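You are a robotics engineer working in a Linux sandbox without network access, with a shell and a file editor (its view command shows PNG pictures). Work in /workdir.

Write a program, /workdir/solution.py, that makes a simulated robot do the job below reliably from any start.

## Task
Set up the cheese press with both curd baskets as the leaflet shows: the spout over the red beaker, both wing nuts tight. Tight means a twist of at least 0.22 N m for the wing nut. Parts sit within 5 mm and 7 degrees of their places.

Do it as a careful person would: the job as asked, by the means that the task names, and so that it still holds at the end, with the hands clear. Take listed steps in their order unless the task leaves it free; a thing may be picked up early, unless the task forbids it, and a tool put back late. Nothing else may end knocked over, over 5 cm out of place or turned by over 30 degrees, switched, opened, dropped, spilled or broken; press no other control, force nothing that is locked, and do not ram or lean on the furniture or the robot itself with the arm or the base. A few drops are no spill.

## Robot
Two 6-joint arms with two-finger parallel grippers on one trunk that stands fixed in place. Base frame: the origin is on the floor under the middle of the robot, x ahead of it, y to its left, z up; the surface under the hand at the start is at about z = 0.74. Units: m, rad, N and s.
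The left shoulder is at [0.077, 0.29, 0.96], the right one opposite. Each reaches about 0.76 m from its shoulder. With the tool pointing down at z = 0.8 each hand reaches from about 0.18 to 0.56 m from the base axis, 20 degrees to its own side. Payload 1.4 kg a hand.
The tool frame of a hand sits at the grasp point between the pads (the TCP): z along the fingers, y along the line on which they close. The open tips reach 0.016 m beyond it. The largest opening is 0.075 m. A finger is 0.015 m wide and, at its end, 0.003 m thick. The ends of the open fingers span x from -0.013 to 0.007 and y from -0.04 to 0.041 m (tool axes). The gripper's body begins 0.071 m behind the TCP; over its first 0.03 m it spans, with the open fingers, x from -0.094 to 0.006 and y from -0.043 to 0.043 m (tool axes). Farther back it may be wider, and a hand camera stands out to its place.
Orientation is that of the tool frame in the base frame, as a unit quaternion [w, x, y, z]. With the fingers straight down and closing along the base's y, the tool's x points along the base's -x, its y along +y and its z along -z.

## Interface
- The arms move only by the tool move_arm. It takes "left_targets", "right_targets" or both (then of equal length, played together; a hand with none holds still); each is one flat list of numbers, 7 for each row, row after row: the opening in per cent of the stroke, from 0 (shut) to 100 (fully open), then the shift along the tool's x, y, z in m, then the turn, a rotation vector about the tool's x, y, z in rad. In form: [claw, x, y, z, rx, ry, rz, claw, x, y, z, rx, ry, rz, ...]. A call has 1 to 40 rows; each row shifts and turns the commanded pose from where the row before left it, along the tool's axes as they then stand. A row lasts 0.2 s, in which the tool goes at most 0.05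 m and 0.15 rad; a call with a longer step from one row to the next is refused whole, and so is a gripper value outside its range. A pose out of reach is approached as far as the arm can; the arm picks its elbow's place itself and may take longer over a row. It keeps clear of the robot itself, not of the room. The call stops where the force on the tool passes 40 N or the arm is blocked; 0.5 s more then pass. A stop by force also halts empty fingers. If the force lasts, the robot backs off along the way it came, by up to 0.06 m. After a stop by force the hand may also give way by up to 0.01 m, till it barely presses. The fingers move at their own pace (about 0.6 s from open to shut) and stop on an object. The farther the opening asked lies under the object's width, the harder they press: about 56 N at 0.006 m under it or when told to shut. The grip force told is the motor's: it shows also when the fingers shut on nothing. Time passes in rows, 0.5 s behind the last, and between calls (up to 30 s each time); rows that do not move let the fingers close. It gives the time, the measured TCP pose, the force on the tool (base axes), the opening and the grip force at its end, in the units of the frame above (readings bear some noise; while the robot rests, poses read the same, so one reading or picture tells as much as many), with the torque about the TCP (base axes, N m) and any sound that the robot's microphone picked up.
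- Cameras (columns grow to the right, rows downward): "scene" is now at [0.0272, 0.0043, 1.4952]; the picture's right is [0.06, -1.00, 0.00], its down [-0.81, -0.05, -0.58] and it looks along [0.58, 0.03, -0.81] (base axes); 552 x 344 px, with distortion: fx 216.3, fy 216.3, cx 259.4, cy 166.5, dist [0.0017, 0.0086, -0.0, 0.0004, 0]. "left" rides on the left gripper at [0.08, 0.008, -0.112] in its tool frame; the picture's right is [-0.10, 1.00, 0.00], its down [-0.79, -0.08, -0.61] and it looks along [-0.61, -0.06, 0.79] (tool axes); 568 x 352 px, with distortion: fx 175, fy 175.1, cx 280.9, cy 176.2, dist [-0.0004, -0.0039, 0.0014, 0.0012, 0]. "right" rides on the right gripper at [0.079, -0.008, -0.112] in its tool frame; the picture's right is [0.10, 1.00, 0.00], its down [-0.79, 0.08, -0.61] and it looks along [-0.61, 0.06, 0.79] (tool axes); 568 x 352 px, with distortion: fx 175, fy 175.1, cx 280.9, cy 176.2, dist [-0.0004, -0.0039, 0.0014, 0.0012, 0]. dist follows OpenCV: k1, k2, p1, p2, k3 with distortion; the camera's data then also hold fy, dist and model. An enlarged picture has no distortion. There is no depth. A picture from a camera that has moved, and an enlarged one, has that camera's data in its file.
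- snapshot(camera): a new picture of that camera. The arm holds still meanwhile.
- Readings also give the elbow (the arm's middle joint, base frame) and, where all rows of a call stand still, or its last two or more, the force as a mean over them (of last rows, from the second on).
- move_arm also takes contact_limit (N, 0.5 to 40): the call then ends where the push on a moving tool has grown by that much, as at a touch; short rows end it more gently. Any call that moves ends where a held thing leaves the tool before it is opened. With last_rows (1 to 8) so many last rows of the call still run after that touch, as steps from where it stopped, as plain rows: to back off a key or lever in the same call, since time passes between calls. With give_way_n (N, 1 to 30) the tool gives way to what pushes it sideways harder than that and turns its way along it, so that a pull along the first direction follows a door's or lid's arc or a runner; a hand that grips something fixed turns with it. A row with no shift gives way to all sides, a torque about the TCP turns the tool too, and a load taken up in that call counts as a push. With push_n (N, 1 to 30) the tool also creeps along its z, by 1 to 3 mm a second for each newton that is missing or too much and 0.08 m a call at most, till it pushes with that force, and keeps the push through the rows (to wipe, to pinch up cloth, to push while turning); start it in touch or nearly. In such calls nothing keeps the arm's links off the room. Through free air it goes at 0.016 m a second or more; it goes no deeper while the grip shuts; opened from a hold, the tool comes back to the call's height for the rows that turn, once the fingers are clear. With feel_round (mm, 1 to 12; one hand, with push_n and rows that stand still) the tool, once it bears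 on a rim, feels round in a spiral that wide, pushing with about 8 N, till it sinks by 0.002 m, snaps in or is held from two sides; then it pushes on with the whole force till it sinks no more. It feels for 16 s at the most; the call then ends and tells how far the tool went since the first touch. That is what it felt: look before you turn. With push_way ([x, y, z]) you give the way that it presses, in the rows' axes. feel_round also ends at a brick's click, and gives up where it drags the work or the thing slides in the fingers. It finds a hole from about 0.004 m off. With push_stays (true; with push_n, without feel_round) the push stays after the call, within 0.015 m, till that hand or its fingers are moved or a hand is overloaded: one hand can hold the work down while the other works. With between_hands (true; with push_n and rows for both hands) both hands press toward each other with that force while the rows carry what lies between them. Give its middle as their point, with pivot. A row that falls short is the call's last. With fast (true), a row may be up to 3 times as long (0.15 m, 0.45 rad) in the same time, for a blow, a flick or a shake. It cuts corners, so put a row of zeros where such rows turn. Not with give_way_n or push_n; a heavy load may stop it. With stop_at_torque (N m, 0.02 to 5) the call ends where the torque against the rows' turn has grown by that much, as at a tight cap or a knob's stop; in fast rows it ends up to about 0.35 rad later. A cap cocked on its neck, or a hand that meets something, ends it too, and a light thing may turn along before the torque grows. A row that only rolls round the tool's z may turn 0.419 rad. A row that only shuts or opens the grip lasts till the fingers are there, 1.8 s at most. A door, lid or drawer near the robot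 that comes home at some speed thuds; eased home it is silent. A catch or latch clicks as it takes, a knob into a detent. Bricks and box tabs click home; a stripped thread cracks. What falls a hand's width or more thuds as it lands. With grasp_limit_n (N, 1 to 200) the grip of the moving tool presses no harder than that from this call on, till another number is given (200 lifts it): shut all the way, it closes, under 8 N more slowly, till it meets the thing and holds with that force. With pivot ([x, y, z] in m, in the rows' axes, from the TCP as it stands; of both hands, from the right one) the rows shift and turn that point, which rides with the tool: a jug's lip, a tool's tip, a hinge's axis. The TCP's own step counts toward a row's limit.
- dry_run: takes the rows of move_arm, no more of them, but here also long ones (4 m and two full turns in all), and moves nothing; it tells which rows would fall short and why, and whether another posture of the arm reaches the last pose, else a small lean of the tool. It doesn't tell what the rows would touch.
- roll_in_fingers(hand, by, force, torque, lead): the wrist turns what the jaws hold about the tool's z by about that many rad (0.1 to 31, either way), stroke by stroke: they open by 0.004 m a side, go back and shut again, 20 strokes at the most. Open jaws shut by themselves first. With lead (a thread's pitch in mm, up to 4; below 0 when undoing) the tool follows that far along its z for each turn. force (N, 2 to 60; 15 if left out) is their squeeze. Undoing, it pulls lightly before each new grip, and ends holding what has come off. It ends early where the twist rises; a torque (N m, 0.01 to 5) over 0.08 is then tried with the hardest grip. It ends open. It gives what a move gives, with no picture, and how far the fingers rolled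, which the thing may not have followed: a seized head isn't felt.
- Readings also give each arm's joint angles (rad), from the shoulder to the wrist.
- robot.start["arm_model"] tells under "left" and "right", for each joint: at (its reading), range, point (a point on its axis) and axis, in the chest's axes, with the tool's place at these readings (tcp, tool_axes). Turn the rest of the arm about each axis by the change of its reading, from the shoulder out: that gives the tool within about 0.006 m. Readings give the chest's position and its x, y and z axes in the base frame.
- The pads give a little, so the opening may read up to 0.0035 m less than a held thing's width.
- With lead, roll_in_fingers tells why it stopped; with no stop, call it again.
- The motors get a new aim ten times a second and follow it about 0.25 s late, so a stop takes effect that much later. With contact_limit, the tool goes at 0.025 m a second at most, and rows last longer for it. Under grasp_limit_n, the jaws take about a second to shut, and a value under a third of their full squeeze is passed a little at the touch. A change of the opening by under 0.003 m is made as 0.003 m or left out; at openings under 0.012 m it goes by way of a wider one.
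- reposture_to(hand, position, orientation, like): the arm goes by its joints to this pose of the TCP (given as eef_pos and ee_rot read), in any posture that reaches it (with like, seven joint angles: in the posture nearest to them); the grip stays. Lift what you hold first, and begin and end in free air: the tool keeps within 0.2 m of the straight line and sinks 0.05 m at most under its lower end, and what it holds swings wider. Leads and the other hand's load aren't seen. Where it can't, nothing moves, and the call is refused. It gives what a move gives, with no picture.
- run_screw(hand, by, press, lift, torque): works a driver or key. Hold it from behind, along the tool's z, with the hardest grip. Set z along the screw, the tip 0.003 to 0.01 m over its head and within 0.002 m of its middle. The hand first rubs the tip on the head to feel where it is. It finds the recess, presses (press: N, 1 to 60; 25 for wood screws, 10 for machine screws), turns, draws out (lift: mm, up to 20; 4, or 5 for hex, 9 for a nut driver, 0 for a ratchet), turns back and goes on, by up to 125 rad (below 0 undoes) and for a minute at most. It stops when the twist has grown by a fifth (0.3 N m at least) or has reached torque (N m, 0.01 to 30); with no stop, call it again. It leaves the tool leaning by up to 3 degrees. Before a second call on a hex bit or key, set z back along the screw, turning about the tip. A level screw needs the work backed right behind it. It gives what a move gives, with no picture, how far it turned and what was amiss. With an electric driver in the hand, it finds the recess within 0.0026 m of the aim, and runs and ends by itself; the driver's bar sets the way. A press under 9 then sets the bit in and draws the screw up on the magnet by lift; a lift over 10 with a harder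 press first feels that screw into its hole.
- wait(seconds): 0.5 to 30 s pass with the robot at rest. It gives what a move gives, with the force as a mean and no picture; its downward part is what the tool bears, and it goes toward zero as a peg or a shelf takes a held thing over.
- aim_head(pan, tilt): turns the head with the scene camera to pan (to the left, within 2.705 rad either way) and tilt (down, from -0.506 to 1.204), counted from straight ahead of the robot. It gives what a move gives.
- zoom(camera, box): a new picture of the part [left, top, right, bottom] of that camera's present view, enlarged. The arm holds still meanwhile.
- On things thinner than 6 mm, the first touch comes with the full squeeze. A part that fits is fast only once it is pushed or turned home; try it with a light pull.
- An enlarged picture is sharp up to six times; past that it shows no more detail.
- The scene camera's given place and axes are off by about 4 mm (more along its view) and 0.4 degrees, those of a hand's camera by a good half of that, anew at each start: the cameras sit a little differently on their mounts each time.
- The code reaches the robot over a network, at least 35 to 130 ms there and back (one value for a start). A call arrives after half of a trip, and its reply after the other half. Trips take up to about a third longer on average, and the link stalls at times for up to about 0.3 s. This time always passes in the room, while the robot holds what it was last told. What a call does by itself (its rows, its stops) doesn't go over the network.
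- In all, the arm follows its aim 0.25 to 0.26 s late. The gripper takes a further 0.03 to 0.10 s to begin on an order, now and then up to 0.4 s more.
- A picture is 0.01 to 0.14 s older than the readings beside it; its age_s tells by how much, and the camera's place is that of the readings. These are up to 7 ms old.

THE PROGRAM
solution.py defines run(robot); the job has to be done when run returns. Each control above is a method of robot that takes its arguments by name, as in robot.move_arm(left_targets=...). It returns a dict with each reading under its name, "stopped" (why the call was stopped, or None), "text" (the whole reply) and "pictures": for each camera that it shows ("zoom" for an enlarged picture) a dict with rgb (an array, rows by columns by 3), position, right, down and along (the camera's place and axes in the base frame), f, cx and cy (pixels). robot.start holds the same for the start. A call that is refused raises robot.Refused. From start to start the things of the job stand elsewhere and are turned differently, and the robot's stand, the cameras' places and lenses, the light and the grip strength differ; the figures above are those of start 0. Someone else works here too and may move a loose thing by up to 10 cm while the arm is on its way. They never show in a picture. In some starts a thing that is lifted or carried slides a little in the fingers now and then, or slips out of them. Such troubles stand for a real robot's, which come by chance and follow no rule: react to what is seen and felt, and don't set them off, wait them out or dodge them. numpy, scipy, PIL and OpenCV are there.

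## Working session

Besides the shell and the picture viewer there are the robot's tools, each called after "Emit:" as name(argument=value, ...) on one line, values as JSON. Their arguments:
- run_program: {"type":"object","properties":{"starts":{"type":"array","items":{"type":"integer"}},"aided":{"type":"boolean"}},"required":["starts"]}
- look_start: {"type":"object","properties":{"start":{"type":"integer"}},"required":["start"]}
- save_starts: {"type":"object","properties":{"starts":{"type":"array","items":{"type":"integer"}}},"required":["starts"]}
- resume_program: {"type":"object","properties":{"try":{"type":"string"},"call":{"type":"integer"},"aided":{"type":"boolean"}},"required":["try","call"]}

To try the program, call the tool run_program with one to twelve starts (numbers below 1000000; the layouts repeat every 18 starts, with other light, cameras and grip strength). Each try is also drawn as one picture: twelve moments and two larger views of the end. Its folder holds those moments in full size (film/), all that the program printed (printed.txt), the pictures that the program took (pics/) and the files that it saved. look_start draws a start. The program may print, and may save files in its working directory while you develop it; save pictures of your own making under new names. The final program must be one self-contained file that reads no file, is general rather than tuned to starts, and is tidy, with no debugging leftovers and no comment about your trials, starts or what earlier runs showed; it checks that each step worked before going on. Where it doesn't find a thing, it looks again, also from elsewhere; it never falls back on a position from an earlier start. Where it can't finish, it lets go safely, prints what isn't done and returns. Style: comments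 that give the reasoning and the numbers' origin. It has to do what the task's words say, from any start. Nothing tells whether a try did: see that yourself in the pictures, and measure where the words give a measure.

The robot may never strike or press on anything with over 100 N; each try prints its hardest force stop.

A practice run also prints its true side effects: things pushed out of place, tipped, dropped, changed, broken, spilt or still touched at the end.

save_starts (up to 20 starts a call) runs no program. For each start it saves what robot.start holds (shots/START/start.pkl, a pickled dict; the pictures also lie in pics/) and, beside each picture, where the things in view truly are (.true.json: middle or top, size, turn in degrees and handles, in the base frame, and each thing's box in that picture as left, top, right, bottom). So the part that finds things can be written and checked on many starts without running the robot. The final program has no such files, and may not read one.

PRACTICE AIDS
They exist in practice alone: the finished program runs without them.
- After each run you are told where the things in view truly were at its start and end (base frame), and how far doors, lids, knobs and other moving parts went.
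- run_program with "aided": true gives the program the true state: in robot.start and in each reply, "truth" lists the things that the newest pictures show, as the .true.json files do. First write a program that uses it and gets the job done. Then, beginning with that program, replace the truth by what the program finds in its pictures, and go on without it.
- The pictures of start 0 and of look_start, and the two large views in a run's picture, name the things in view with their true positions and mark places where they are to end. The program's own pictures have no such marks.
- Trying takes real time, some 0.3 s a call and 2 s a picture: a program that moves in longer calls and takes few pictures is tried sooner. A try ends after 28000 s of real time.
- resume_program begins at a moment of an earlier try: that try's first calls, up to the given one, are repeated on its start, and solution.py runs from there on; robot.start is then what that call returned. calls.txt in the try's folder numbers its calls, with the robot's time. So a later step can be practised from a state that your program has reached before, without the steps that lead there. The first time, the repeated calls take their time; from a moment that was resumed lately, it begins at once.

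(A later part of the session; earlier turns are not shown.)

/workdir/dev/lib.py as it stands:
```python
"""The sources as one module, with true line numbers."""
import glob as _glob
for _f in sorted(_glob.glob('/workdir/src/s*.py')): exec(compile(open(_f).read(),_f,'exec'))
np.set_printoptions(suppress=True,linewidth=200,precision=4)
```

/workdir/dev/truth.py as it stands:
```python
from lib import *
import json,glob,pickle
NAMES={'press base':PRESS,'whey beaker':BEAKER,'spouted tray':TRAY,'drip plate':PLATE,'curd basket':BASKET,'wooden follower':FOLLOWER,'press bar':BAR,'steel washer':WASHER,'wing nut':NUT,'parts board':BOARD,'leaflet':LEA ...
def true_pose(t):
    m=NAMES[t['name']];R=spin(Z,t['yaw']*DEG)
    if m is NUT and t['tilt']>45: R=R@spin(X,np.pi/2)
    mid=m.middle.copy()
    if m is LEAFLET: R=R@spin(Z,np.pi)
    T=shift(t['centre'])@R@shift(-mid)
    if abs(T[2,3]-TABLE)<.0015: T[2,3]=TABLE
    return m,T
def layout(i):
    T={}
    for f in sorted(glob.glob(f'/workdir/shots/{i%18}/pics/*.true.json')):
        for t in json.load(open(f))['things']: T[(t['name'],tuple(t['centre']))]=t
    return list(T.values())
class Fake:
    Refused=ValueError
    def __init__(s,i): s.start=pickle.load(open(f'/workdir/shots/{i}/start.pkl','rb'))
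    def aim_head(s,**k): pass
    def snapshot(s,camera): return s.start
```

```bash
cd /workdir; cat src/s8_swing.py src/s6x_search.py
```

```text
# ---------------------------------------------------------------------------- wing nuts
# The hand straddles the nut with its closing line level, shuts, and swings clockwise about the rod.
# It holds the nut by the wings' tips, or by the hub with the wings between the fingers.  At any
# other angle the shutting fingers would wedge the nut round, and with a tight nut the whole press.

PITCH = 1.25 * MM   # of an M8 thread
STRADDLE = 58 * MM
NOTCH = 5 * DEG     # a swing is planned in such steps
# The twist (N m) beyond that of free running at which the nut is tight.  It is about twice what
# the task asks, as the motors tell it only roughly; the press turns on the table at about 1.
TIGHT = 0.42


class Swing:
    """The widest swing of one hand about a nut.

    Far from the shoulder the wrist's ranges allow it only if the lean changes on the way.
    """

    def __init__(self, world, arm, nut):
        self.arm, self.nut = arm, nut
        bearing = np.arctan2(*(nut.pose() - arm.foot)[1::-1, 3])
        headings, leans = bearing - np.arange(-30, 31) * NOTCH, np.arange(17) * NOTCH
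        tools = self.poses(headings[:, None], leans)
        costs = hand_costs(world, arm, tools, STRADDLE, nut, 0)
        costs[arm.solve(tools)[..., 2] < -0.72] = np.inf    # a swing overshoots at the elbow
        changes = np.abs(np.subtract.outer(leans, leans)) / NOTCH
        tolls = np.where(changes < 2.5, 0.05 * changes ** 2, np.inf)
        best, paths = (0, []), [(0, [])] * len(leans)
        for row, gains in enumerate(1 - costs / 10):
            offers = np.array([worth for worth, _ in paths]) - tolls
            paths = [(offer.max() + gain, paths[offer.argmax()][1] + [(row, column)])
                     if gain > -np.inf else (0, [])
                     for column, (offer, gain) in enumerate(zip(offers, gains))]
            best = max(best, *paths)
        rows, columns = np.array(best[1] or [(0, 0)]).T
        # From 100 degrees on, two strokes make half a turn, so only the best 110 are used.
        count = min(len(rows), 23)
        window = np.convolve(costs[rows, columns], np.ones(count), 'valid')
        kept = slice(window.argmin(), window.argmin() + count)
        self.start, self.leans = headings[rows[kept][0]], leans[columns[kept]]
        self.span, self.cost = (count - 1) * NOTCH, window.min() / count
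        self.swung = self.span / 2

    def poses(self, headings, leans):
        """Tool poses with the fingers' lowest corner 3 mm over the washer, centred on the hub."""
        beyond = np.interp(leans, np.array([0, 30, 45, 65, 90]) * DEG, [-7.5, -3, 1, 8, 12])
        above = np.interp(leans, np.array([60, 90]) * DEG, [3, 7])
        return (shift(self.nut.pose()[:3, 3]) @ spin(Z, headings)
                @ shift(np.stack([beyond, 0 * beyond, above], -1) * MM)
                @ spin(Y, -leans) @ DOWN @ shift(-TIP_CORNERS[0]))

    def tool(self, swung):
        """The tool's pose (or poses) after it has swung so far."""
        return self.poses(self.start - swung,
                          np.interp(swung, np.arange(len(self.leans)) * NOTCH, self.leans))

    def move(self, end, sink=0):
        swung = np.linspace(self.swung, end, int(abs(end - self.swung) / NOTCH) + 2)[1:]
        self.swung = end
        self.arm.sweep(rise(-sink) @ self.tool(swung), 12 * MM)

    def bite(self):
        """Swings back as far as a hold can be had, and shuts.  Returns the wings' play there.

        The tips hold with the wings -6 to 5 degrees ahead of the closing line.  The hub holds
        from 75 to 102 degrees; under load the wings then fall back to 66, against the fingers.
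        """
        ahead = (self.start + np.pi / 2 - heading(self.nut.pose()) + 6 * DEG) % np.pi - 6 * DEG
        by_tips = ahead < 75 * DEG
        self.move(max(0, ahead - (5 if by_tips else 102) * DEG))
        self.arm.settle(self.tool(self.swung), within=1 * MM)
        self.arm.grip(0, grasp_limit_n=200)
        return 0 if by_tips else ahead - self.swung - 66 * DEG

    def stroke(self, step, sink, twists):
        """Turns the nut on, feeling after each step.  Returns how far, and whether it is tight.

        The hand aims lower by sink, to keep a nut down till its thread has taken.
        twists gathers the readings, most of which are those of free running.  At its stop the
        nut and the wrist together yield a degree for 0.08 N m.
        """
        arm, play = self.arm, self.bite()
        first, width, twist, strained = self.swung, arm.width, 0, 0
        with suppress(Slip):
            if sink:
                self.move(first, sink)
            # The limit on strained steps is for a press that turns before the twist is reached.
            while self.swung < self.span and twist < TIGHT and strained < play + 16 * DEG:
                size = step if twist < TIGHT / 3 else 2 * DEG
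                self.move(min(self.span, self.swung + size), sink)
                twist = arm.wrench[5] - np.median(twists)
                twists.append(arm.wrench[5])
                strained = strained + size if twist > TIGHT / 2 else 0
        tight = abs(arm.width - width) < 3 * MM and (
            twist > TIGHT or twist > 0.7 * TIGHT and strained > play + 16 * DEG)
        turned = self.swung - first
        arm.grip(STRADDLE)
        self.nut.local = self.nut.local @ rise(-PITCH * turned / (2 * np.pi))
        self.move(self.span / 2)
        return turned, tight


# ---------------------------------------------------------------------------- search
# A part is first guessed by its tint, then proved by its edges in an enlarged picture.

# Each tint is log(red / green) and log(green / blue), less the blue table's, which takes out the
# light's colour.  The parts are of two woods.
BLUE, PALE, WOOD, BRASS, RED, UNSEEN = 1, 2, 4, 8, 16, 32   # bits, as a pixel may have two
TINTS = [(BLUE, (0, 0)), (PALE, (0.22, 0.3)), (WOOD, (0.36, 0.56)), (WOOD, (0.53, 0.73)),
         (BRASS, (0.43, 1.1)), (RED, (0.8, 0.2))]


class Kind:
    """What to search for: so many of a model, of this tint, alike after a turn by period.

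    marks are the points that have to show the tint, and in_view is the share of them that leaves
    its turn beyond doubt.  rests are the ways that it may rest (degrees about its x), and levels
    (mm) the heights that it may rest at.  A rival is a part that could pass for it.
    """

    def __init__(self, model, count, tint, period, in_view=0.6, marks=None, rests=(0,),
                 levels=(0,), rival=None):
        self.model, self.count, self.tint, self.in_view = model, count, tint, in_view
        self.rival, self.small = rival, int(len(levels) > 1)
        self.marks = model.inside if marks is None else marks
        self.points = np.concatenate([model.inside[:50], self.marks[-50:]])
        turns = spin(Z, np.arange(0, max(period, 1), 15) * DEG)
        poses = np.concatenate([turns @ spin(X, rest * DEG) for rest in rests])
        foot = carry(poses, model.inside.mean(0)) * [1, 1, 0]
        foot[:, 2] = carry(poses, model.hull)[..., 2].min(1) * (tilt(poses) > 1)
        self.poses, self.levels = shift(-foot) @ poses, TABLE + np.multiply(levels, MM)
        self.spacing = np.clip(length(model.inside[:, :2]).max() / 10, 2 * MM, 10 * MM)
        around = model.middle + RANDOM.uniform(-1.6, 1.6, (4000, 3)) * model.radius
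        self.around = around[abs(model.distance(around) - 3 * self.spacing) < 1.5 * self.spacing]


# In the order of search: a part that could pass for another comes after it, as does a part that
# may lie on another.  A nut stands, lies on its hub, or leans from its hub onto both wings.
SMALL = (0, 8, 16, PLINTH, 204)     # the table, the parts board, its rails, the press, its bar
# Where the washers would show if the board were the other way round.
BARE = np.concatenate([WASHER.inside[:25] + [0, -y * MM, 0.01] for y in RAILS])
KINDS = {kind.model: kind for kind in (
    Kind(PRESS, 1, WOOD, 360), Kind(LEAFLET, 1, PALE, 360), Kind(BASKET, 2, PALE, 0),
    Kind(TRAY, 1, PALE, 360, in_view=0.7, marks=Model('spout', TRAY.shapes[-1:]).inside),
    Kind(PLATE, 1, PALE, 0), Kind(BAR, 1, WOOD, 180, rival=BOARD),
    Kind(FOLLOWER, 2, WOOD, 0), Kind(BOARD, 1, WOOD, 360, marks=BARE), Kind(BEAKER, 1, RED, 0),
    Kind(WASHER, 2, PALE, 0, levels=SMALL),
    Kind(NUT, 2, BRASS, 360, in_view=0.8, rests=(0, 90, 118), levels=SMALL))}


class Search:
    """Searches one camera's whole view."""

    def __init__(self, world, camera, zoom):
        self.world, self.camera = world, camera
        self.picture = camera.panorama(zoom)
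        logs = np.log(self.picture.smooth + 2)
        tints = logs[..., :2] - logs[..., 1:]
        bluish = tints[::4, ::4].reshape(-1, 2)
        tints -= np.median([(-0.15, -0.17), *bluish[bluish.sum(1) < -0.1]], 0)
        names, palette = zip(*TINTS)
        tints = np.array([np.uint8(names)[length(row[:, None] - palette).argmin(1)] for row in tints])
        # Glare washes a tint out, so there it may also be the next richer one.
        glare = (self.picture.smooth.max(-1) > 240) & (tints & (PALE | WOOD) > 0)
        tints[glare] |= tints[glare] << 1
        blue = cv2.erode(np.uint8(tints == BLUE), np.ones((9, 9)))
        self.table = np.zeros_like(blue)
        if blue.any():
            cv2.fillConvexPoly(self.table, cv2.convexHull(cv2.findNonZero(blue)), 1)
        parts = [thing for thing in world.things if thing is not world.table]
        tints[self.mask(lambda points, eye: world.hidden(points, eye, parts), 2)] = UNSEEN
        self.tints = tints, tints.copy()    # for the large parts and for the small ones
        for thing in parts:
            self.strike_out(thing)

    def behind(self, pixels, level):
        """The points at this level that lie behind the pixels, 1.6 m off at most."""
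        rays = np.insert((pixels - self.picture.centre) / self.picture.f, 2, 1, -1)
        pose = self.camera.pose()
        rays, drop = rays @ pose[:3, :3].T / length(rays)[..., None], level - pose[2, 3]
        return pose[:3, 3] + rays * drop / np.minimum(rays[..., 2:], drop / 1.6)

    def mask(self, hides, margin=1):
        """The pixels where the table is hidden, with a margin of so many times 5 pixels."""
        grid = np.stack(np.meshgrid(*[np.arange(2, size, 5) for size in self.picture.size]), -1)
        eye = self.camera.pose()[:3, 3]
        coarse = np.uint8([hides(row, eye) for row in self.behind(grid, TABLE)])
        coarse = cv2.dilate(coarse, None, iterations=margin)
        return cv2.resize(coarse, self.table.shape[::-1], interpolation=cv2.INTER_NEAREST) > 0

    def strike_out(self, thing):
        """A known thing tells nothing more, but small parts may still lie on a wooden base."""
        back = inverse(thing.pose())
        mask = self.mask(lambda points, eye: thing.model.hides(carry(back, points), carry(back, eye)))
        large, small = self.tints
        large[mask] = UNSEEN
        if thing.model in (PRESS, BOARD, BAR):
            small[mask & (small == WOOD)] = BLUE
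        else:
            small[mask] = UNSEEN

    def pixels(self, points):
        return self.picture.project(carry(inverse(self.camera.pose()), points))

    def tints_at(self, kind, points):
        """The tints that the points show, and which of them are the kind's own."""
        pixels = self.pixels(points)
        x, y = np.moveaxis(np.rint(pixels).astype(int).clip(0, self.picture.size - 1), -1, 0)
        tints = np.where(self.picture.inside(pixels, 0), self.tints[kind.small][y, x], UNSEEN)
        return tints, tints & kind.tint > 0

    def merits(self, kind, pose, places):
        """Up to 1 where the part, shifted there, shows its tint with the table's all round it."""
        tints, own = self.tints_at(kind, places[:, None] + carry(pose, kind.points))
        merits = own.mean(1) + 0.4 * (tints == UNSEEN).mean(1)
        fair = (merits > 0.4) & own.any(1)
        if fair.any():
            eye = carry(inverse(pose), self.camera.pose()[:3, 3] - places[fair].mean(0))
            around = kind.around[~kind.model.hides(kind.around, eye)
                                 & ~kind.model.hides(kind.around, 2 * kind.model.middle - eye)]
            tints, own = self.tints_at(kind, places[fair, None] + carry(pose, around[:80]))
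            merits[fair] -= 0.5 * own.mean(1) + 0.1 * (tints != BLUE).mean(1)
        return merits * fair

    def guesses(self, kind):
        """Poses on a grid near the tint, best first, with their merits and their levels."""
        near = cv2.dilate(self.tints[kind.small] & kind.tint, np.ones((9, 9))) * self.table
        rows = [np.zeros((0, 5))]   # the merit, the turn's number and the place
        for level in kind.levels:
            cells = np.rint(self.behind(np.argwhere(near)[:, ::-1], level) / kind.spacing)
            cells = np.unique(cells[:, 0] + 1j * cells[:, 1]) * kind.spacing
            places = np.stack([cells.real, cells.imag, np.full(len(cells), level)], 1)
            if level > TABLE:   # there has to be a top face to rest on
                under, over = (self.world.clearance(places[:, None] + [0, 0, z], 0, self.world.things)
                               for z in (-4 * MM, 10 * MM))
                places = places[(under < 0) & (over > 8 * MM)]
            for some in np.array_split(places, len(places) // 2000 + 1):
                for number, pose in enumerate(kind.poses):
                    merits = self.merits(kind, pose, some)
                    rows.append(np.c_[merits, [number] * len(some), some][merits > 0.4])
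        rows = np.concatenate(rows)
        rows = rows[np.argsort(-rows[:, 0])[:20000]]
        return shift(rows[:, 2:]) @ kind.poses[rows[:, 1].astype(int)], rows[:, 0], rows[:, 4]

    def leads(self, kind):
        """For each likely place, best first: its best poses, one for each turn."""
        poses, merits, feet = self.guesses(kind)
        middles = self.behind(self.pixels(carry(poses, kind.model.inside.mean(0))), TABLE)
        leads, least = [], 0.7 * merits.max(initial=0)
        while len(poses) and merits[0] > least and len(leads) < 4:
            apart = length(middles - middles[0]) / kind.spacing
            # Along a line of sight, a part rests on the first top face that there is.
            rival = (apart < 8) & (merits > merits[0] - 0.15)
            near = poses[(apart < 8) & (feet > feet[rival].max() - 4 * MM)]
            firsts = np.unique(near[:, :3, :3].round(2) + 0, axis=0, return_index=True)[1]
            leads.append(near[np.sort(firsts)[:10]])
            poses, merits, feet, middles = (part[apart > 12]
                                            for part in (poses, merits, feet, middles))
        return leads

    def suppose(self, thing, pose):
        thing.put(None, pose, np.zeros((6, 6)))
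        thing.loosen(thing.rests(KINDS[thing.model].spacing / MM + 1, 9))

    def trial(self, thing, picture, pose):
        """Fits the thing near the pose.  Returns the fit's worth, whether it is proof, and more."""
        kind = KINDS[thing.model]
        self.suppose(thing, pose)
        fit = self.world.fit(picture, thing)
        if not fit:
            return 0, False, pose, None
        seen = self.camera.pose() @ fit.pose
        worth = fit.score + self.merits(kind, seen, np.zeros((1, 3)))[0]
        tints, own = self.tints_at(kind, carry(seen, kind.marks))
        # True finds reach 1.35 to 1.95 in edges and tints together, others 1.15.
        return worth, (fit.score > FOUND + 0.1 and worth > 1.2 and own.mean() > 0.5
                       and np.mean(tints != UNSEEN) > kind.in_view), pose, fit

    def find(self, thing):
        """Puts a missing thing into the world if it is found; else returns where it might be."""
        world, kind, trials = self.world, KINDS[thing.model], []
        leads = self.leads(kind)
        for poses in leads:
            pixels = self.camera.pixels(carry(poses[0], kind.model.hull * 1.3))
            picture = self.camera.enlarge(pixels.min(0) - 4, pixels.max(0) + 4)
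            rivals = [self.trial(rival, picture, poses[0] @ spin(Z, turn * DEG))[0]
                      for rival in world.missing if rival.model is kind.rival
                      for turn in (90, 270)]
            trials += [trial for trial in (self.trial(thing, picture, pose) for pose in poses)
                       if trial[0] > max(rivals, default=0)]
        _, proved, pose, fit = max(trials, key=lambda trial: trial[0], default=[False] * 4)
        if not proved:
            return [poses[0, :3, 3] for poses in leads]
        self.suppose(thing, pose)
        thing.loosen(thing.rests(30, 30))
        world.belief.fuse(self.camera, thing, fit.pose, *fit.evidence())
        world.regain(thing)
        self.strike_out(thing)
        return []
```

```bash
cd /workdir; cat dev/hooks.py; cat tools/lg.sh; cat dev/t29.py | head -40; cat tools/stub_full.py
```

```text
"""Development harness: call counting, logging of fits, checkpoints."""
from truth import *
import lib,time,os,functools,traceback
class Proxy:
    def __init__(s,robot): s._r=robot;s.n=0;s.start=robot.start;s.Refused=robot.Refused;s.last=robot.start;s.clock=robot.start['clock'];s.truth=[]
    def __getattr__(s,k):
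        if k.startswith('_'): raise AttributeError(k)
        f=getattr(s._r,k)
        def g(**kw):
            r=f(**kw);s.n+=1;s.last=r;s.clock=r.get('clock',s.clock)
            if 'left_eef_pos' in r: s.reading=r
            if r.get('truth'): s.truth=r['truth']
            if r.get('stopped'): say('STOPPED',r['stopped'])
            if 'out of reach' in r.get('text',''): say('STOPPED',[l for l in r['text'].splitlines() if 'out of reach' in l])
            for line in r.get('text','').splitlines():
                if any(w in line.lower() for w in('sound','heard','thud','click','crack')): say('SOUND',line)
            return r
        return g
    def __getstate__(s): return {'n':s.n}
    def __setstate__(s,d): s.__dict__.update(d)
G={'log':open('log.txt','a') if 'runs' in os.getcwd() else None,'t0':time.time(),'k':0,'fits':[]}
def say(*a): print(f"[{G['robot'].n:4d} {G['robot'].clock:5.0f}s {time.time()-G['t0']:4.0f}]",*a,file=G['log'],flush=True)
def mm(v): return np.round(np.asarray(v)*1e3,1)
def md(g): return f'{mm(g[:3])} {np.degrees(g[3:]).round(1)}'
def overlay(pic,fits):
    im=pic.rgb.copy()
    for f in fits:
        for T,c in((f.expected,(255,0,255)),(f.pose,(0,255,0))):
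            for u in pic.project(carry(T,f.points))[::1 if c[1] else 3]: cv2.circle(im,tuple((u*16).astype(int)),12,c,-1,cv2.LINE_AA,4)
    return im
_fit=World.fit
def fit(self,pic,thing,*jolt):
    f=_fit(self,pic,thing,*jolt)
    if G.get('quiet'): return f
    if not hasattr(pic,'k'): G['k']=pic.k=G['robot'].n;pic.fits=[]
    if f is None: say('  fit',pic.camera.name,thing.model.name,'not in view');return f
    if jolt and pic.fits and f.score<pic.fits[-1].score+.06: return f
    g=gap(f.expected,f.pose);pic.fits.append(f);R=thing.pose()[:3,:3]
    say(f'  {"JOLT" if jolt else "fit"} {pic.camera.name} {thing.model.name} n={len(f.points)} sc={f.score:.2f} d={md(np.r_[R@g[:3],R@g[3:]])} chi={np.sqrt(g@f.prior@g):.1f} sig={mm(np.sqrt(f.doubt.diagonal()[:3]))}')
    os.makedirs('fits',exist_ok=True);cv2.imwrite(f'fits/{pic.k:04d}.jpg',overlay(pic,pic.fits)[...,::-1],[cv2.IMWRITE_JPEG_QUALITY,80])
    return f
World.fit=fit
_find=Search.find
def find(self,thing):
    G['quiet']=True
    try: r=_find(self,thing)
    finally: G['quiet']=False
    say('find',self.camera.name,thing.model.name,'MISSING '+str(np.round(r,3).tolist()) if thing in self.world.missing else f'{thing.pose()[:3,3].round(3)} tilt {np.degrees(tilt(thing.pose())):.0f} {off_truth(thing)}');return r
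Search.find=find
def off_truth(th):
    m=th.model;ts=[t for t in G['robot'].truth if NAMES.get(t['name']) is m]
    if not ts: return ''
    c=carry(th.pose(),m.middle);t=min(ts,key=lambda t:length(c-t['centre']))
    return f"| est-true {mm(c-t['centre'])} true {t['centre']} tilt {t['tilt']} yaw {t['yaw']}"
def wrap(cls,name,fmt):
    f=getattr(cls,name)
    @functools.wraps(f)
    def g(self,*a,**k):
        r=f(self,*a,**k);say(name,fmt(self,r,*a,**k));return r
    setattr(cls,name,g)
wrap(Arm,'settle',lambda s,r,tool,point=PAD,**k:f'{s.side} miss {mm(s.miss(tool,point))} {np.degrees(length(gap(s.pose(),tool)[3:])):.2f}')
wrap(Arm,'lower',lambda s,r,tool,point=PAD,**k:f'{s.side} above {mm(r)} miss {mm(s.miss(tool,point))} F {G["robot"].last[s.side+"_force"]}')
if os.environ.get('STEER'): wrap(Arm,'steer',lambda s,r,tool,point,onward=0,free=0:f'      miss {mm(s.miss(rise(onward)@tool,point))} rot {np.degrees(gap(s.pose(),tool)[3:]).round(2)} lead {mm(s.lead[:3])}')
wrap(Arm,'grip',lambda s,r,o,**k:f'{s.side} {mm(o)} -> {mm(s.width)} {s.squeeze}N')
wrap(World,'travel',lambda s,r,arm,goal:f'{arm.side} to {arm.pose()[:3,3].round(3)} q {arm.joints.round(2)}')
def calib(job):
    for a in job.arms: say(a.side,'dq',np.degrees(a.offset).round(1),'sag',mm(a.sag),'foot',mm(a.foot_error),'cam',md(gap(a.camera.mount,a.camera.local)))
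def compare(job,only=None):
    G['robot'].snapshot(camera='scene')
    for t in G['robot'].last.get('truth',[]):
        m=NAMES[t['name']]
        if only is not None and m is not only.model or not job.all(m): continue
        th=min(job.all(m),key=lambda th:length(carry(th.pose(),m.middle)-t['centre']))
        if only in(None,th): say('  truth',m.name,'est-true',mm(carry(th.pose(),m.middle)-t['centre']),'true',t['centre'],'tilt',t['tilt'],'est',np.degrees(tilt(th.pose())).round(1),'yaw',t['yaw'])
def checkpoint(job,name):
    pickle.dump(job,open(f'{name}.pkl','wb'));say('CHECKPOINT',name,'call',job.robot.n)
for _cls in (Model,Pinch):
    def _red(self): 
        for k,v in vars(lib).items():
            if v is self: return (_get,(k,))
        for m,ps in PINCHES.items():
            if self in ps: return (_pinch,(m,ps.index(self)))
    _cls.__reduce__=_red
def _get(k): return getattr(lib,k)
def _pinch(m,i): return PINCHES[m][i]
def begin(robot):
    G['robot']=Proxy(robot);return G['robot']
def resume(robot,path):
    job=pickle.load(open(path,'rb'));n=job.robot.n;job.robot.__init__(robot);job.robot.n=n;G['robot']=job.robot
    for a in job.arms: a.offset,a.sag,a.foot_error,a.play=np.split(a.errors,[6,11,14])
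    return job
def which(robot): return int(os.getcwd().split('start')[-1].split('_')[0])

def truths(job,names=('wing nut',)):
    r=G['robot'].snapshot(camera='scene')
    for t in r.get('truth',[]):
        if t['name'] in names: say('  TRUTH',{k:v for k,v in t.items() if k not in('box','size','name')})
def shot(job,name,arm,point,r=.04):
    ims=[]
    for cam in (arm.camera,job.scene):
        px=cam.pixels(point+r*np.r_[np.eye(3),-np.eye(3)]);ims.append(cv2.resize(cam.enlarge(px.min(0),px.max(0)).rgb,(568,352)))
    cv2.imwrite(f'shot_{name}.jpg',np.vstack(ims)[...,::-1])
def state(arm,tag=''):
    r=G['robot'].reading;T=arm.pose();A=arm.links(arm.aim())[-1];g=gap(T,A);R=T[:3,:3]
    say(tag,'pad',mm(carry(T,PAD)),'lag',md(np.r_[R@g[:3],R@g[3:]]),'F',r[arm.side+'_force'],'M',r[arm.side+'_moment'],'w',mm(arm.width),'held',mm(arm.held.pose()[:3,3]) if arm.held else '')

def before(cls,name,fmt):
    f=getattr(cls,name)
    @functools.wraps(f)
    def g(self,*a,**k):
        say('>>',name,fmt(self,*a,**k))
        try: return f(self,*a,**k)
        except Trouble as t:
            if not hasattr(t,'told'): t.told=1;say('!! TROUBLE',t,'@',' < '.join(f'{x.name}:{x.lineno}' for x in traceback.extract_tb(t.__traceback__)[::-1] if x.name!='g'))
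            raise
    setattr(cls,name,g)
def lean(T): return f'{np.degrees(np.arcsin(-T[2,0])):.0f}'
before(Porter,'move',lambda s,th,c,to:f"{th.model.name} {th.pose()[:3,3].round(3)} {c.arm.side} pinch {PINCHES[th.model].index(c.pinch)} cost {c.cost:.1f} lean {lean(th.level()@c.tool)} to {to.base.model.name} {to.pose()[:3,3].round(3)}")
for _n in('recover','clear_hands','survey'): before(Porter,_n,lambda s:'')
before(Porter,'put_away',lambda s,a:a.side)
before(Porter,'peek',lambda s,t,l:t.model.name)
before(Porter,'lose',lambda s,t:t.model.name)
wrap(Porter,'look_in',lambda s,r,seat,t:f'{t.model.name} {t in s.things} {off_truth(t)}')
wrap(Seat,'arrival',lambda s,r,w,a:f'lean {lean(s.pose()@r@a.way.roll@inverse(a.held.local))} slid {md(gap(a.way.tool,a.way.roll@inverse(a.held.local)))}')
_move=Porter.move
def move(s,th,c,to):
    _move(s,th,c,to);say('== moved',th.model.name,'off seat',md(gap(to.base.pose()@to.place,th.pose())),off_truth(th))
Porter.move=move
wrap(Surveyor,'calibrate',lambda s,r,a:f"{a.side} dq {np.degrees(a.offset).round(1)} foot {mm(a.foot_error)} {off_truth(s.press)}")
wrap(Swing,'stroke',lambda s,r,step,sink,tw:f'turned {r[0]/DEG:.0f} tight {r[1]} span {s.span/DEG:.0f} last {np.round(tw[-6:],2)} {off_truth(s.nut)}')
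wrap(Swing,'bite',lambda s,r:f'at {s.swung/DEG:.0f} play {r/DEG:.0f} width {mm(s.arm.width)}')
def _stepper(name):
    f=getattr(Job,name)
    @functools.wraps(f)
    def g(self,*a):
        if G['log'] and not any(x.held or x.way for x in self.arms) and not G.get('depth'): checkpoint(self,f'cp{self.robot.n:04d}')
        G['depth']=G.get('depth',0)+1
        try: return f(self,*a)
        finally: G['depth']-=1
    setattr(Job,name,g);before(Job,name,lambda s,*a:' '.join(x.model.name if hasattr(x,'model') else str(x) for x in a))
for _n in('get_ready','fill','draw_near','screw'): _stepper(_n)
def full(robot,path=None):
    """The whole program, or its rest from a checkpoint."""
    try:
        if path:
            job=resume(robot,path);job.unfold=lambda:0
            if job.ground is not None: job.get_ready=lambda:0
            Job.__getstate__=lambda s:{k:v for k,v in vars(s).items() if k not in('unfold','get_ready')}
            job.undone=['x']*13;lib.Job=lambda r:setattr(lib,'Job',Job) or job;lib.run(job.robot)
        else: lib.run(begin(robot))
    except Enough as e: say('ENOUGH',e);print('ENOUGH',e)
    except BaseException: say(traceback.format_exc());raise
    import resource;u=resource.getrusage(resource.RUSAGE_SELF);say('END cpu',round(u.ru_utime+u.ru_stime),'MB',u.ru_maxrss//1024)

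_let_go=Porter.let_go
def let_go(s,arm,seat,turn):
    if seat.rods:
        th=arm.held;off=(th.pose()-seat.pose())[:3,3];v=(th.pose()-arm.camera.pose())[:3,3];a=np.arctan2(v[1],v[0])
        say('ONROD',th.model.name,'along,across,z',mm(spin(Z,-a)[:3,:3]@off),'elev %.0f'%np.degrees(np.arcsin(-v[2]/length(v))),'tilt %.1f'%np.degrees(tilt(th.pose())))
    return _let_go(s,arm,seat,turn)
Porter.let_go=let_go
class Enough(BaseException): pass
_recover=Porter.recover
def recover(s):
    G['troubles']=G.get('troubles',0)+1
    if G['troubles']>G.get('most',7): raise Enough('too many troubles')
    return _recover(s)
Porter.recover=recover
_send=Arm.send
def send(s,*a,**k):
    if G.get('robot') and time.time()-G['t0']>G.get('minutes',130)*60: raise Enough('out of real time')
    return _send(s,*a,**k)
Arm.send=send
def fast():
    """Only two strokes a nut."""
    G['minutes']=55;_stroke=Swing.stroke
    def stroke(s,*a):
        r=_stroke(s,*a);s.count=getattr(s,'count',0)+1
        if s.count==2: raise StopIteration
        return r
    Swing.stroke=stroke;_screw=Job.screw
    def screw(s,seat,tight):
        if getattr(seat,'done',0): return 0
        try: _screw(s,seat,tight)
        except StopIteration: seat.done=1
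        return 0
    Job.screw=screw
#!/bin/bash
# lg.sh run from to [pattern]  -> log lines between calls
awk -v a=$2 -v b=$3 '{n=substr($0,2,4)+0; if(n>=a&&n<=b) print}' /workdir/runs/$1/log.txt | grep -E "${4:-.}" | sed -E 's/^\[ *([0-9]+) +[0-9]+s +[0-9]+\]/\1/; s/ +/ /g; s/\[ /[/g' | cut -c1-${W:-170}
import sys;sys.path.insert(0,'.')
from hooks import *
def load(p):
    job=pickle.load(open(p,'rb'))
    for a in job.arms: a.offset,a.sag,a.foot_error,a.play=np.split(a.errors,[6,11,14])
    return job
if __name__=='__main__':
  for p,k in(('036_start43/cp0944.pkl',0),('036_start48/cp0797.pkl',0)):
    job=load('/workdir/runs/'+p);nut=job.nuts[k].part or job.suspect
    for a in job.arms:
        s=Swing(job,a,nut);print(p,a.side,s.span/DEG,s.cost,s.leans/DEG)
        if s.span>2: print(a.solve(s.tool(np.r_[0:s.span+.01:20*DEG,s.span])).round(2))
    print(job.arms[1].offset,pickle.load(open('/workdir/shots/0/start.pkl','rb'))['arm_model']['right']['joints'][0].keys() if 0 else '')
  m=pickle.load(open('/workdir/shots/0/start.pkl','rb'))['arm_model']['right'];print([j['range'] for j in (m['joints'] if 'joints' in m else m)])
import sys;sys.path.insert(0,'/workdir/dev')
from hooks import full
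def run(robot):
    full(robot)
```

```bash
cd /workdir; for s in 54 56 58 59 60 62 63 64 66 67 68 70; do echo "=== $s"; W=190 tools/lg.sh 041_start$s 0 9999 'TROUBLE|SOUND' | sed -E 's/ @ .*//' ; done
```

```text
=== 54
238 !! TROUBLE the left arm was short of its aim
284 !! TROUBLE the left arm was short of its aim
343 !! TROUBLE the left arm was short of its aim
388 !! TROUBLE the right arm was short of its aim
448 !! TROUBLE the left arm was short of its aim
576 !! TROUBLE the basket is not where it was
=== 56
951 SOUND heard: thud
951 !! TROUBLE the right arm was stopped in row 6 (right hand): the held thing left the tool; the commanded pose is now the measured one
975 !! TROUBLE the right arm was short of its aim
1005 !! TROUBLE the right arm was short of its aim
1055 !! TROUBLE the right arm was short of its aim
1087 !! TROUBLE the right arm was short of its aim
1159 SOUND heard: thud
1159 !! TROUBLE the left arm was stopped in row 7 (left hand): the held thing left the tool; the commanded pose is now the measured one
=== 58
274 !! TROUBLE the left arm was stopped in row 6 (left hand): the held thing left the tool; the commanded pose is now the measured one
374 !! TROUBLE a drip plate is not found
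468 !! TROUBLE a drip plate is not found
568 !! TROUBLE a drip plate is not found
660 !! TROUBLE a drip plate is not found
800 !! TROUBLE a drip plate is not found
=== 59
310 !! TROUBLE the drip plate is not seen in the hand
410 !! TROUBLE a drip plate is not found
523 !! TROUBLE a drip plate is not found
636 !! TROUBLE a drip plate is not found
731 !! TROUBLE a drip plate is not found
824 !! TROUBLE a drip plate is not found
=== 60
218 !! TROUBLE a wing nut is not found
514 !! TROUBLE the left arm was stopped in row 5 (left hand): the held thing left the tool; the commanded pose is now the measured one
543 !! TROUBLE the basket is not where it was
896 !! TROUBLE neither arm can bring the bar to its place
905 !! TROUBLE neither arm can bring the bar to its place
913 !! TROUBLE neither arm can bring the bar to its place
921 !! TROUBLE neither arm can bring the bar to its place
929 !! TROUBLE neither arm can bring the bar to its place
=== 62
650 !! TROUBLE the wing nut is not seen in the hand
651 SOUND heard: thud
753 !! TROUBLE a wing nut is not found
1103 !! TROUBLE neither arm can bring the wing nut to its place
1108 !! TROUBLE neither arm can bring the wing nut to its place
1112 !! TROUBLE neither arm can bring the wing nut to its place
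1116 !! TROUBLE neither arm can bring the wing nut to its place
1120 !! TROUBLE neither arm can bring the wing nut to its place
1124 !! TROUBLE neither arm can bring the wing nut to its place
=== 63
=== 64
308 !! TROUBLE the drip plate is not where it was
1019 !! TROUBLE neither arm can bring the wing nut to its place
1023 !! TROUBLE neither arm can bring the wing nut to its place
1026 !! TROUBLE neither arm can bring the wing nut to its place
1029 !! TROUBLE neither arm can bring the wing nut to its place
1032 !! TROUBLE neither arm can bring the wing nut to its place
1035 !! TROUBLE neither arm can bring the wing nut to its place
=== 66
=== 67
936 !! TROUBLE the wing nut is not where it was
1118 SOUND heard: thud
1119 !! TROUBLE the wing nut is not seen in the hand
1443 !! TROUBLE neither arm can bring the wing nut to its place
1448 !! TROUBLE neither arm can bring the wing nut to its place
1452 !! TROUBLE neither arm can bring the wing nut to its place
1456 !! TROUBLE neither arm can bring the wing nut to its place
1460 !! TROUBLE neither arm can bring the wing nut to its place
1464 !! TROUBLE neither arm can bring the wing nut to its place
=== 68
596 !! TROUBLE the right arm was stopped in row 6 (right hand): the held thing left the tool; the commanded pose is now the measured one
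702 !! TROUBLE a wing nut is not found
1098 SOUND heard: thud
1098 !! TROUBLE the right arm was stopped in row 29 (right hand): the held thing left the tool; the commanded pose is now the measured one
=== 70
327 !! TROUBLE the basket is not where it was
```

```bash
cd /workdir; cat src/s5_vision.py
```

```text
# ---------------------------------------------------------------------------- vision

DIRECTIONS = 8      # edge directions that the rough search tells apart


def camera_pose(data):
    pose = shift(data['position'])
    axes = np.array([data['right'], data['down'], data['along']], float).T
    pose[:3, :3] = Rotation.from_matrix(axes).as_matrix()
    return pose


class Camera(Frame):
    """The scene camera, or the one on an arm.  The mounts' doubts are those of the task."""

    def __init__(self, robot, belief, data, arm=None):
        self.robot, self.arm = robot, arm
        self.name = arm.side if arm else 'scene'
        self.f, self.centre = data['f'], np.array([data['cx'], data['cy']])
        self.size = np.array(data['rgb'].shape[1::-1])
        if arm:
            self.mount = (shift([0.0795, 0.00777 * arm.sign, -0.112])
                          @ spin(Z, (90 + 5.58 * arm.sign) * DEG) @ spin(X, -37.73 * DEG))
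            # The pictures' places and the tool's readings differ by a constant millimetre.
            self.bias = shift((arm.reading @ self.mount - camera_pose(data))[:3, 3])
            super().__init__(belief, arm, self.mount, sigmas(2, 3, 0.25, 0.25))
        else:
            super().__init__(belief, None, camera_pose(data), sigmas(4, 6, 0.4, 0.4))

    def pixels(self, points):
        """Where points of the base frame lie in the plain view; those behind it lie far off."""
        local = carry(inverse(self.pose()), points)
        return self.f * local[..., :2] / local[..., 2:].clip(0.01) + self.centre

    def enlarge(self, low, high):
        """A picture of the view's part between these pixels, as large as is still of use."""
        least = 1 / 4 if self.arm else 1 / 6
        low, high = np.clip([low, high], 0, self.size)
        half = self.size * np.clip(((high - low) / self.size).max(), least, 1) / 2
        middle = np.clip((low + high) / 2, half, self.size - half)
        corners = [int(round(value)) for value in (*(middle - half), *(middle + half))]
        for _ in range(3):
            data = self.robot.zoom(camera=self.name, box=corners)['pictures']['zoom']
            if not self.arm:
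                break
            before = self.pose()
            self.arm.stand_at(self.bias @ camera_pose(data) @ inverse(self.mount))
            # A picture is older than the place that it tells, so the arm has to be at rest.
            if length(gap(before, self.pose())[:3]) < 0.6 * MM:
                break
            self.arm.read(self.robot.wait(seconds=0.5))
        return Picture(self, data['rgb'], data['f'], (data['cx'], data['cy']))

    def panorama(self, zoom):
        """The whole view as one picture, put together from zoom by zoom enlarged ones."""
        f, centre, step = zoom * self.f, zoom * self.centre, self.size / zoom
        rgb = np.zeros((*zoom * self.size[::-1], 3), np.uint8)
        for corner in np.array(list(np.ndindex(zoom, zoom))) * step:
            tile = self.enlarge(corner - 2, corner + step + 2)
            scale = f / tile.f
            cv2.warpAffine(tile.rgb, np.column_stack([np.eye(2) * scale, centre - tile.centre * scale]),
                           rgb.shape[1::-1], rgb, borderMode=cv2.BORDER_TRANSPARENT)
        return Picture(self, rgb, f, centre)


class Picture:
    """An undistorted picture, with the edge measures that fitting needs."""

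    def __init__(self, camera, rgb, f, centre):
        self.camera, self.rgb, self.f, self.centre = camera, rgb, f, np.array(centre)
        self.size = np.array(rgb.shape[1::-1])
        self.smooth = cv2.GaussianBlur(rgb.astype(np.float32), (0, 0), 0.8)
        self.pyramid = []

    def slope(self, *order):
        return cv2.Sobel(self.smooth, -1, *order, scale=1 / 8)

    @cached_property
    def knee(self):
        """An edge counts half where its slope is three times the picture's usual one."""
        return max(3, 3 * np.median(length(self.slope(1, 0)[::4, ::4])))

    def project(self, points):
        """Pixels of points that are given in the camera's axes."""
        return self.f * points[..., :2] / points[..., 2:].clip(0.01) + self.centre

    def inside(self, pixels, border=4):
        return np.all((pixels > border) & (pixels < self.size - 1 - border), -1)

    def strength(self, slope):
        return slope ** 2 / (slope ** 2 + self.knee ** 2)

    def edge_map(self, level):
        """For each direction: the strongest edge across it within 2 ** level pixels or so."""
        if not self.pyramid:
            dx, dy = self.slope(1, 0), self.slope(0, 1)
            xx, xy, yy = (np.einsum('...i,...i->...', a, b) for a, b in ((dx, dx), (dx, dy),
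                                                                          (dy, dy)))
            power = self.strength(np.sqrt(xx + yy))
            normal = np.arctan2(2 * xy, xx - yy) / 2
            self.pyramid.append(np.stack([
                power * np.cos(normal - np.float32(k * np.pi / DIRECTIONS)) ** 6
                for k in range(DIRECTIONS)], -1))
        while len(self.pyramid) <= level:
            self.pyramid.append(cv2.dilate(self.pyramid[-1], np.ones((3, 3)))[::2, ::2].copy())
        return cv2.GaussianBlur(self.pyramid[level], (3, 3), 0)

    def nearest_edges(self, pixels, normals, reach):
        """How far along each normal the best edge lies, and how strong it is."""
        steps = np.arange(-reach - 1, reach + 1.1, 0.5)
        profile = 0
        for aside in (-1.5, 0, 1.5):
            grid = ((pixels + aside * normals[:, ::-1] * [1, -1])[:, None]
                    + steps[:, None] * normals[:, None]).astype(np.float32)
            profile = profile + cv2.remap(self.smooth, grid, None, cv2.INTER_LINEAR,
                                          borderMode=cv2.BORDER_REPLICATE) / 3
        slope = length(profile[:, 2:] - profile[:, :-2])
        before, here, after, steps = slope[:, :-2], slope[:, 1:-1], slope[:, 2:], steps[2:-2]
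        peaks = (here >= before) & (here > after)
        merit = peaks * np.sqrt(here.clip(0, 8 * self.knee)) * np.exp(-(steps / reach) ** 2)
        best = np.arange(len(pixels)), merit.argmax(1)
        curve = np.minimum(before[best] - 2 * here[best] + after[best], -1e-6)
        offset = steps[best[1]] + (0.25 * (before[best] - after[best]) / curve).clip(-0.5, 0.5)
        return offset, self.strength(here[best]) * peaks[best]


class Fit:
    """Fits a model's visible edge points to a picture, near an expected pose."""

    def __init__(self, picture, expected, doubt, outline, rough):
        self.picture, self.expected = picture, expected
        self.doubt = doubt + np.eye(6) * 1e-12
        self.prior = np.linalg.inv(self.doubt)
        self.points, self.tangents, self.edges = outline
        self.distance = np.median(carry(expected, self.points)[:, 2])
        # The edges' places are good to under a pixel, the model only to its roughness.
        self.blur = np.hypot(0.6, rough * picture.f / self.distance)
        trials = [self.refine(pose) for pose in self.rough_poses()]
        _, self.score, self.pose = max(trials, key=lambda trial: trial[0])

    def linearise(self, pose):
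        """The points' pixels, the edges' normals, and the pixels' change for a small step."""
        local = carry(pose, self.points)
        pixels = self.picture.project(local)
        slope = np.concatenate([np.broadcast_to(np.eye(2), (len(local), 2, 2)),
                                -local[:, :2, None] / local[:, 2:, None]], 2)
        slope = (slope * (self.picture.f / local[:, 2:, None])) @ pose[:3, :3]
        along = (slope @ self.tangents[..., None])[..., 0]
        normals = along[:, ::-1] * [-1, 1] / (length(along)[:, None] + 1e-9)
        return pixels, normals, np.concatenate([slope, np.cross(self.points[:, None], slope)], 2)

    def rough_poses(self):
        """Draws poses from the doubt and narrows them down on ever finer edge maps."""
        pixels, normals, moves = (part[::len(self.points) // 120 + 1]
                                  for part in self.linearise(self.expected))
        across = np.einsum('ni,nij->nj', normals, moves)
        stiffness = across.T @ across / len(across)
        direction = np.round(np.arctan2(normals[:, 1], normals[:, 0]) * DIRECTIONS / np.pi)
        spread = np.sqrt(np.trace(stiffness @ self.doubt))
        steps = np.zeros((1, 6))
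        scatter = 2 * self.doubt
        for level in range(int(np.clip(np.log2(spread / 3 + 1e-9), 0, 4)), -1, -1):
            fresh = RANDOM.normal(size=(1500, 6)) @ np.linalg.cholesky(scatter).T
            steps = np.concatenate([steps, steps[np.arange(1500) % len(steps)] + fresh])
            strengths = self.picture.edge_map(level)
            at = np.rint((pixels + np.einsum('nij,kj->kni', moves, steps, optimize=True))
                         / 2 ** level).astype(int).clip(0, np.array(strengths.shape[1::-1]) - 1)
            merit = strengths[at[..., 1], at[..., 0], direction.astype(int) % DIRECTIONS].mean(1)
            ranked = steps[np.argsort(self.penalty(steps) - merit)[:300]]
            kept = []
            while len(ranked) and len(kept) < (12 if level else 5):
                kept.append(ranked[0])
                apart = ranked - ranked[0]
                ranked = ranked[((apart @ stiffness) * apart).sum(1) > (1.5 * 2 ** level) ** 2]
            steps = np.array(kept)
            scatter = np.linalg.inv(self.prior / 2 + stiffness / (0.8 * 2 ** level) ** 2)
        return self.expected @ nudge(np.concatenate([steps, np.zeros((1, 6))]))

    def penalty(self, steps):
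        """A pose five standard deviations off has to match a twentieth of its edges better."""
        return 0.002 * ((steps @ self.prior) * steps).sum(-1)

    def residuals(self, pose, reach):
        pixels, normals, moves = self.linearise(pose)
        offset, strength = self.picture.nearest_edges(pixels, normals, reach)
        return np.einsum('ni,nij->nj', normals, moves), offset, strength

    def refine(self, pose):
        for reach in (5, 4, 3, 3):
            jacobian, offset, strength = self.residuals(pose, reach)
            so_far, step = gap(self.expected, pose), np.zeros(6)
            for _ in range(4):
                miss = (offset - jacobian @ step) / (self.blur * reach / 3)
                weighted = jacobian.T * (strength / (1 + miss ** 2) ** 1.5)
                step = np.linalg.solve(weighted @ jacobian + self.prior,
                                       weighted @ offset - self.prior @ so_far)
            pose = pose @ nudge(step)
        score = np.mean(strength * np.exp(-0.5 * ((offset - jacobian @ step) / self.blur) ** 2))
        return score - self.penalty(gap(self.expected, pose)), score, pose

    def evidence(self):
        """Information and pull at the fitted pose.

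        Each edge as a whole may lie off by the blur, and no fit is trusted below 0.1 mm and
        0.1 degrees; without that, hundreds of points would claim far too much.
        """
        jacobian, offset, strength = self.residuals(self.pose, 3)
        weight = strength / (1 + (offset / self.blur) ** 2) ** 1.5 / 0.6 ** 2
        both = np.column_stack([jacobian, offset])
        member = self.edges == np.unique(self.edges)[:, None]
        sums = member @ (both * weight[:, None])
        normal = (both.T * weight) @ both - sums.T / (member @ weight + 2 / self.blur ** 2) @ sums
        floor = np.diag(sigmas(0.1, 0.1, 0.1, 0.1) ** 2)
        capped = np.linalg.solve(np.eye(6) + normal[:6, :6] @ floor, normal[:6])
        return capped[:, :6], capped[:, 6]
```

```bash
cd /workdir; W=170 tools/lg.sh 041_start58 250 330 | head -60; ls runs/041_start58; cat runs/041_start58/printed.txt | tail -20
```

```text
252 lower left above 3.5 miss [-0.2 -0.7 -3.5] F [7.2, -2.3, 4.1]
253 fit left follower n=222 sc=0.82 d=[0.1 0.1 -0. ] [0.1 -0.1 -0. ] chi=0.3 sig=[0.3 0.3 0.3]
253 fit left basket n=480 sc=0.90 d=[0.3 -0.1 -0.4] [-0.1 -0. 0. ] chi=1.5 sig=[0.6 0.6 0.5]
253 fit left press n=263 sc=0.80 d=[0.1 0.3 -0.2] [0. -0.1 0. ] chi=1.5 sig=[0.3 0.3 0.2]
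255 grip left 58.0 -> 57.6 0.0N
257 fit left follower n=280 sc=0.77 d=[-0. -0.7 1.2] [-0. 0.4 -0. ] chi=0.9 sig=[1.7 1.7 1.6]
258 fit scene follower n=82 sc=0.70 d=[0.3 0.4 0.2] [0. -0.1 0. ] chi=1.0 sig=[0.6 0.6 0.6]
258 == moved follower off seat [-0.6 0.8 1.1] [0.1 0. 70.1] | est-true [-1.5 7.6 -0.1] true [0.506, 0.148, 0.846] tilt 0 yaw -1.0
258 >> fill drip plate
258 CHECKPOINT cp0258 call 258
258 >> move drip plate [0.556 -0.052 0.74 ] left pinch 0 cost 1.2 lean 35 to press [0.504 0.155 0.854]
259 travel left to [0.506 -0.072 0.817] q [-0.67 0.98 -0.49 -1.11 -0.22 -0.29]
261 settle left miss [-0.6 0.1 -0. ] 0.29
262 fit left drip plate n=266 sc=0.89 d=[0.4 -1.8 0.5] [-0.3 0.1 -0.1] chi=2.1 sig=[1.2 1.2 1.3]
263 settle left miss [-1.2 0.3 -1. ] 0.31
264 fit left drip plate n=316 sc=0.89 d=[0.1 -0.4 0.2] [-0. 0. -0.] chi=1.4 sig=[0.4 0.4 0.4]
266 settle left miss [-0.4 -0.2 1.2] 0.16
270 lower left above -0.2 miss [0.8 0.3 0.2] F [-1.6, 1.3, 0.8]
271 grip left 0.0 -> 2.8 53.4N
273 fit left drip plate n=332 sc=0.81 d=[-2.5 0.4 -0.4] [-0.2 0.3 0.1] chi=1.6 sig=[1.7 1.7 1.6]
273 arrival lean 35 slid [-1.5 1.1 1.5] [-0. -0.2 0.1]
274 STOPPED stopped in row 6 (left hand): the held thing left the tool; the commanded pose is now the measured one
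274 !! TROUBLE the left arm was stopped in row 6 (left hand): the held thing left the tool; the commanded pose is now the measured one @ send:225 < send:172 < follow:254 
274 >> recover 
274 >> clear_hands 
274 >> lose drip plate
275 grip left 18.0 -> 18.0 0.0N
276 travel left to [0.089 0.611 1.065] q [1.49 -0. -0.09 -0.31 0.01 0. ]
277 fit scene press n=344 sc=0.78 d=[0.4 0.1 -0. ] [-0. 0. 0.] chi=1.7 sig=[0.2 0.3 0.2]
278 fit scene basket n=285 sc=0.85 d=[0.4 0.3 -0.6] [-0.1 0.1 -0. ] chi=1.2 sig=[0.4 0.3 0.6]
279 fit scene bar n=263 sc=0.92 d=[0.1 -0. 0.1] [-0.1 0.1 -0.1] chi=0.9 sig=[0.2 0.3 0.6]
280 fit scene follower n=175 sc=0.88 d=[-0.1 0.1 -0. ] [0. -0. -0.] chi=1.2 sig=[0.3 0.4 0.6]
281 fit scene parts board n=283 sc=0.39 d=[0.5 -0.8 -0.1] [0.1 -0.1 0. ] chi=4.2 sig=[0.2 0.3 0.5]
281 JOLT scene parts board n=283 sc=0.75 d=[-2.6 -2.8 0. ] [0.3 0.2 0.4] chi=1.2 sig=[4. 4. 0.6]
282 fit scene washer n=46 sc=0.15 d=[-0. 0. -0.] [-0. 0. 0.] chi=0.2 sig=[0.3 0.2 0.6]
282 JOLT scene washer n=46 sc=0.99 d=[-2.8 -4.1 -0. ] [-0. -0. 0.] chi=1.2 sig=[4. 4. 0.6]
283 fit scene washer n=46 sc=0.17 d=[-0. 0. 0.] [-0. -0. -0.] chi=0.1 sig=[0.4 0.2 0.6]
283 JOLT scene washer n=46 sc=0.97 d=[-2.5 -4.1 -0. ] [0. 0. 0.] chi=1.2 sig=[4. 4. 0.6]
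284 fit scene wing nut n=104 sc=0.74 d=[-0. -0. -0.] [-0. 0. -0.1] chi=0.5 sig=[0.2 0.6 0.1]
285 fit scene wing nut n=85 sc=0.82 d=[0. 0. -0.] [-0.1 0. -0.1] chi=0.2 sig=[0.1 0.6 0.2]
285 >> survey 
295 find scene drip plate MISSING [[0.443, -0.095, 0.74]]
295 >> peek drip plate
296 travel right to [0.26 -0.025 0.961] q [0.96 -0.03 0.37 -0.62 0.19 1.61]
302 find right drip plate MISSING []
303 travel right to [0.077 -0.602 1.067] q [-1.51 0.01 -0.11 -0.3 0.01 0.01]
304 travel left to [0.29 0.433 0.943] q [0.44 0.28 0.12 -0.25 0.05 -0.26]
309 find left drip plate MISSING [[0.438, -0.112, 0.74]]
310 travel left to [0.089 0.609 1.063] q [1.49 0. -0.1 -0.3 0.01 0. ]
311 travel right to [0.266 -0.223 0.923] q [0.22 0.02 0.46 -0.4 -0.02 -0.64]
316 find right drip plate MISSING [[0.443, -0.079, 0.74]]
317 travel right to [0.076 -0.602 1.065] q [-1.51 0.01 -0.1 -0.31 0. 0.01]
318 travel left to [0.249 0.428 0.917] q [0.38 0.35 0.25 -0.19 0.11 -0.66]
324 find left drip plate MISSING [[0.438, -0.117, 0.74], [0.646, -0.447, 0.74]]
325 travel left to [0.088 0.61 1.065] q [1.49 0.01 -0.11 -0.29 0.01 -0. ]
326 travel right to [0.294 -0.441 0.933] q [-0.69 0.38 0.03 -0.21 0.14 -0.28]
calls.txt
cp0008.pkl
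cp0092.pkl
cp0128.pkl
cp0172.pkl
cp0213.pkl
cp0258.pkl
film
film.png
fits
log.txt
pics
printed.txt
solution.py
Trouble: the left arm was stopped in row 6 (left hand): the held thing left the tool; the commanded pose is now the measured one.
Trouble: a drip plate is not found.
Trouble: a drip plate is not found.
Trouble: a drip plate is not found.
Trouble: a drip plate is not found.
Trouble: a drip plate is not found.
Given up: six tries have failed.
Not done: the drip plate is not in place; the basket is not in place; the follower is not in place; the bar is not in place; the washer is not in place; the washer is not in place; the wing nut is not in place; the wing nut is not in place; the wing nuts are not tight.
```

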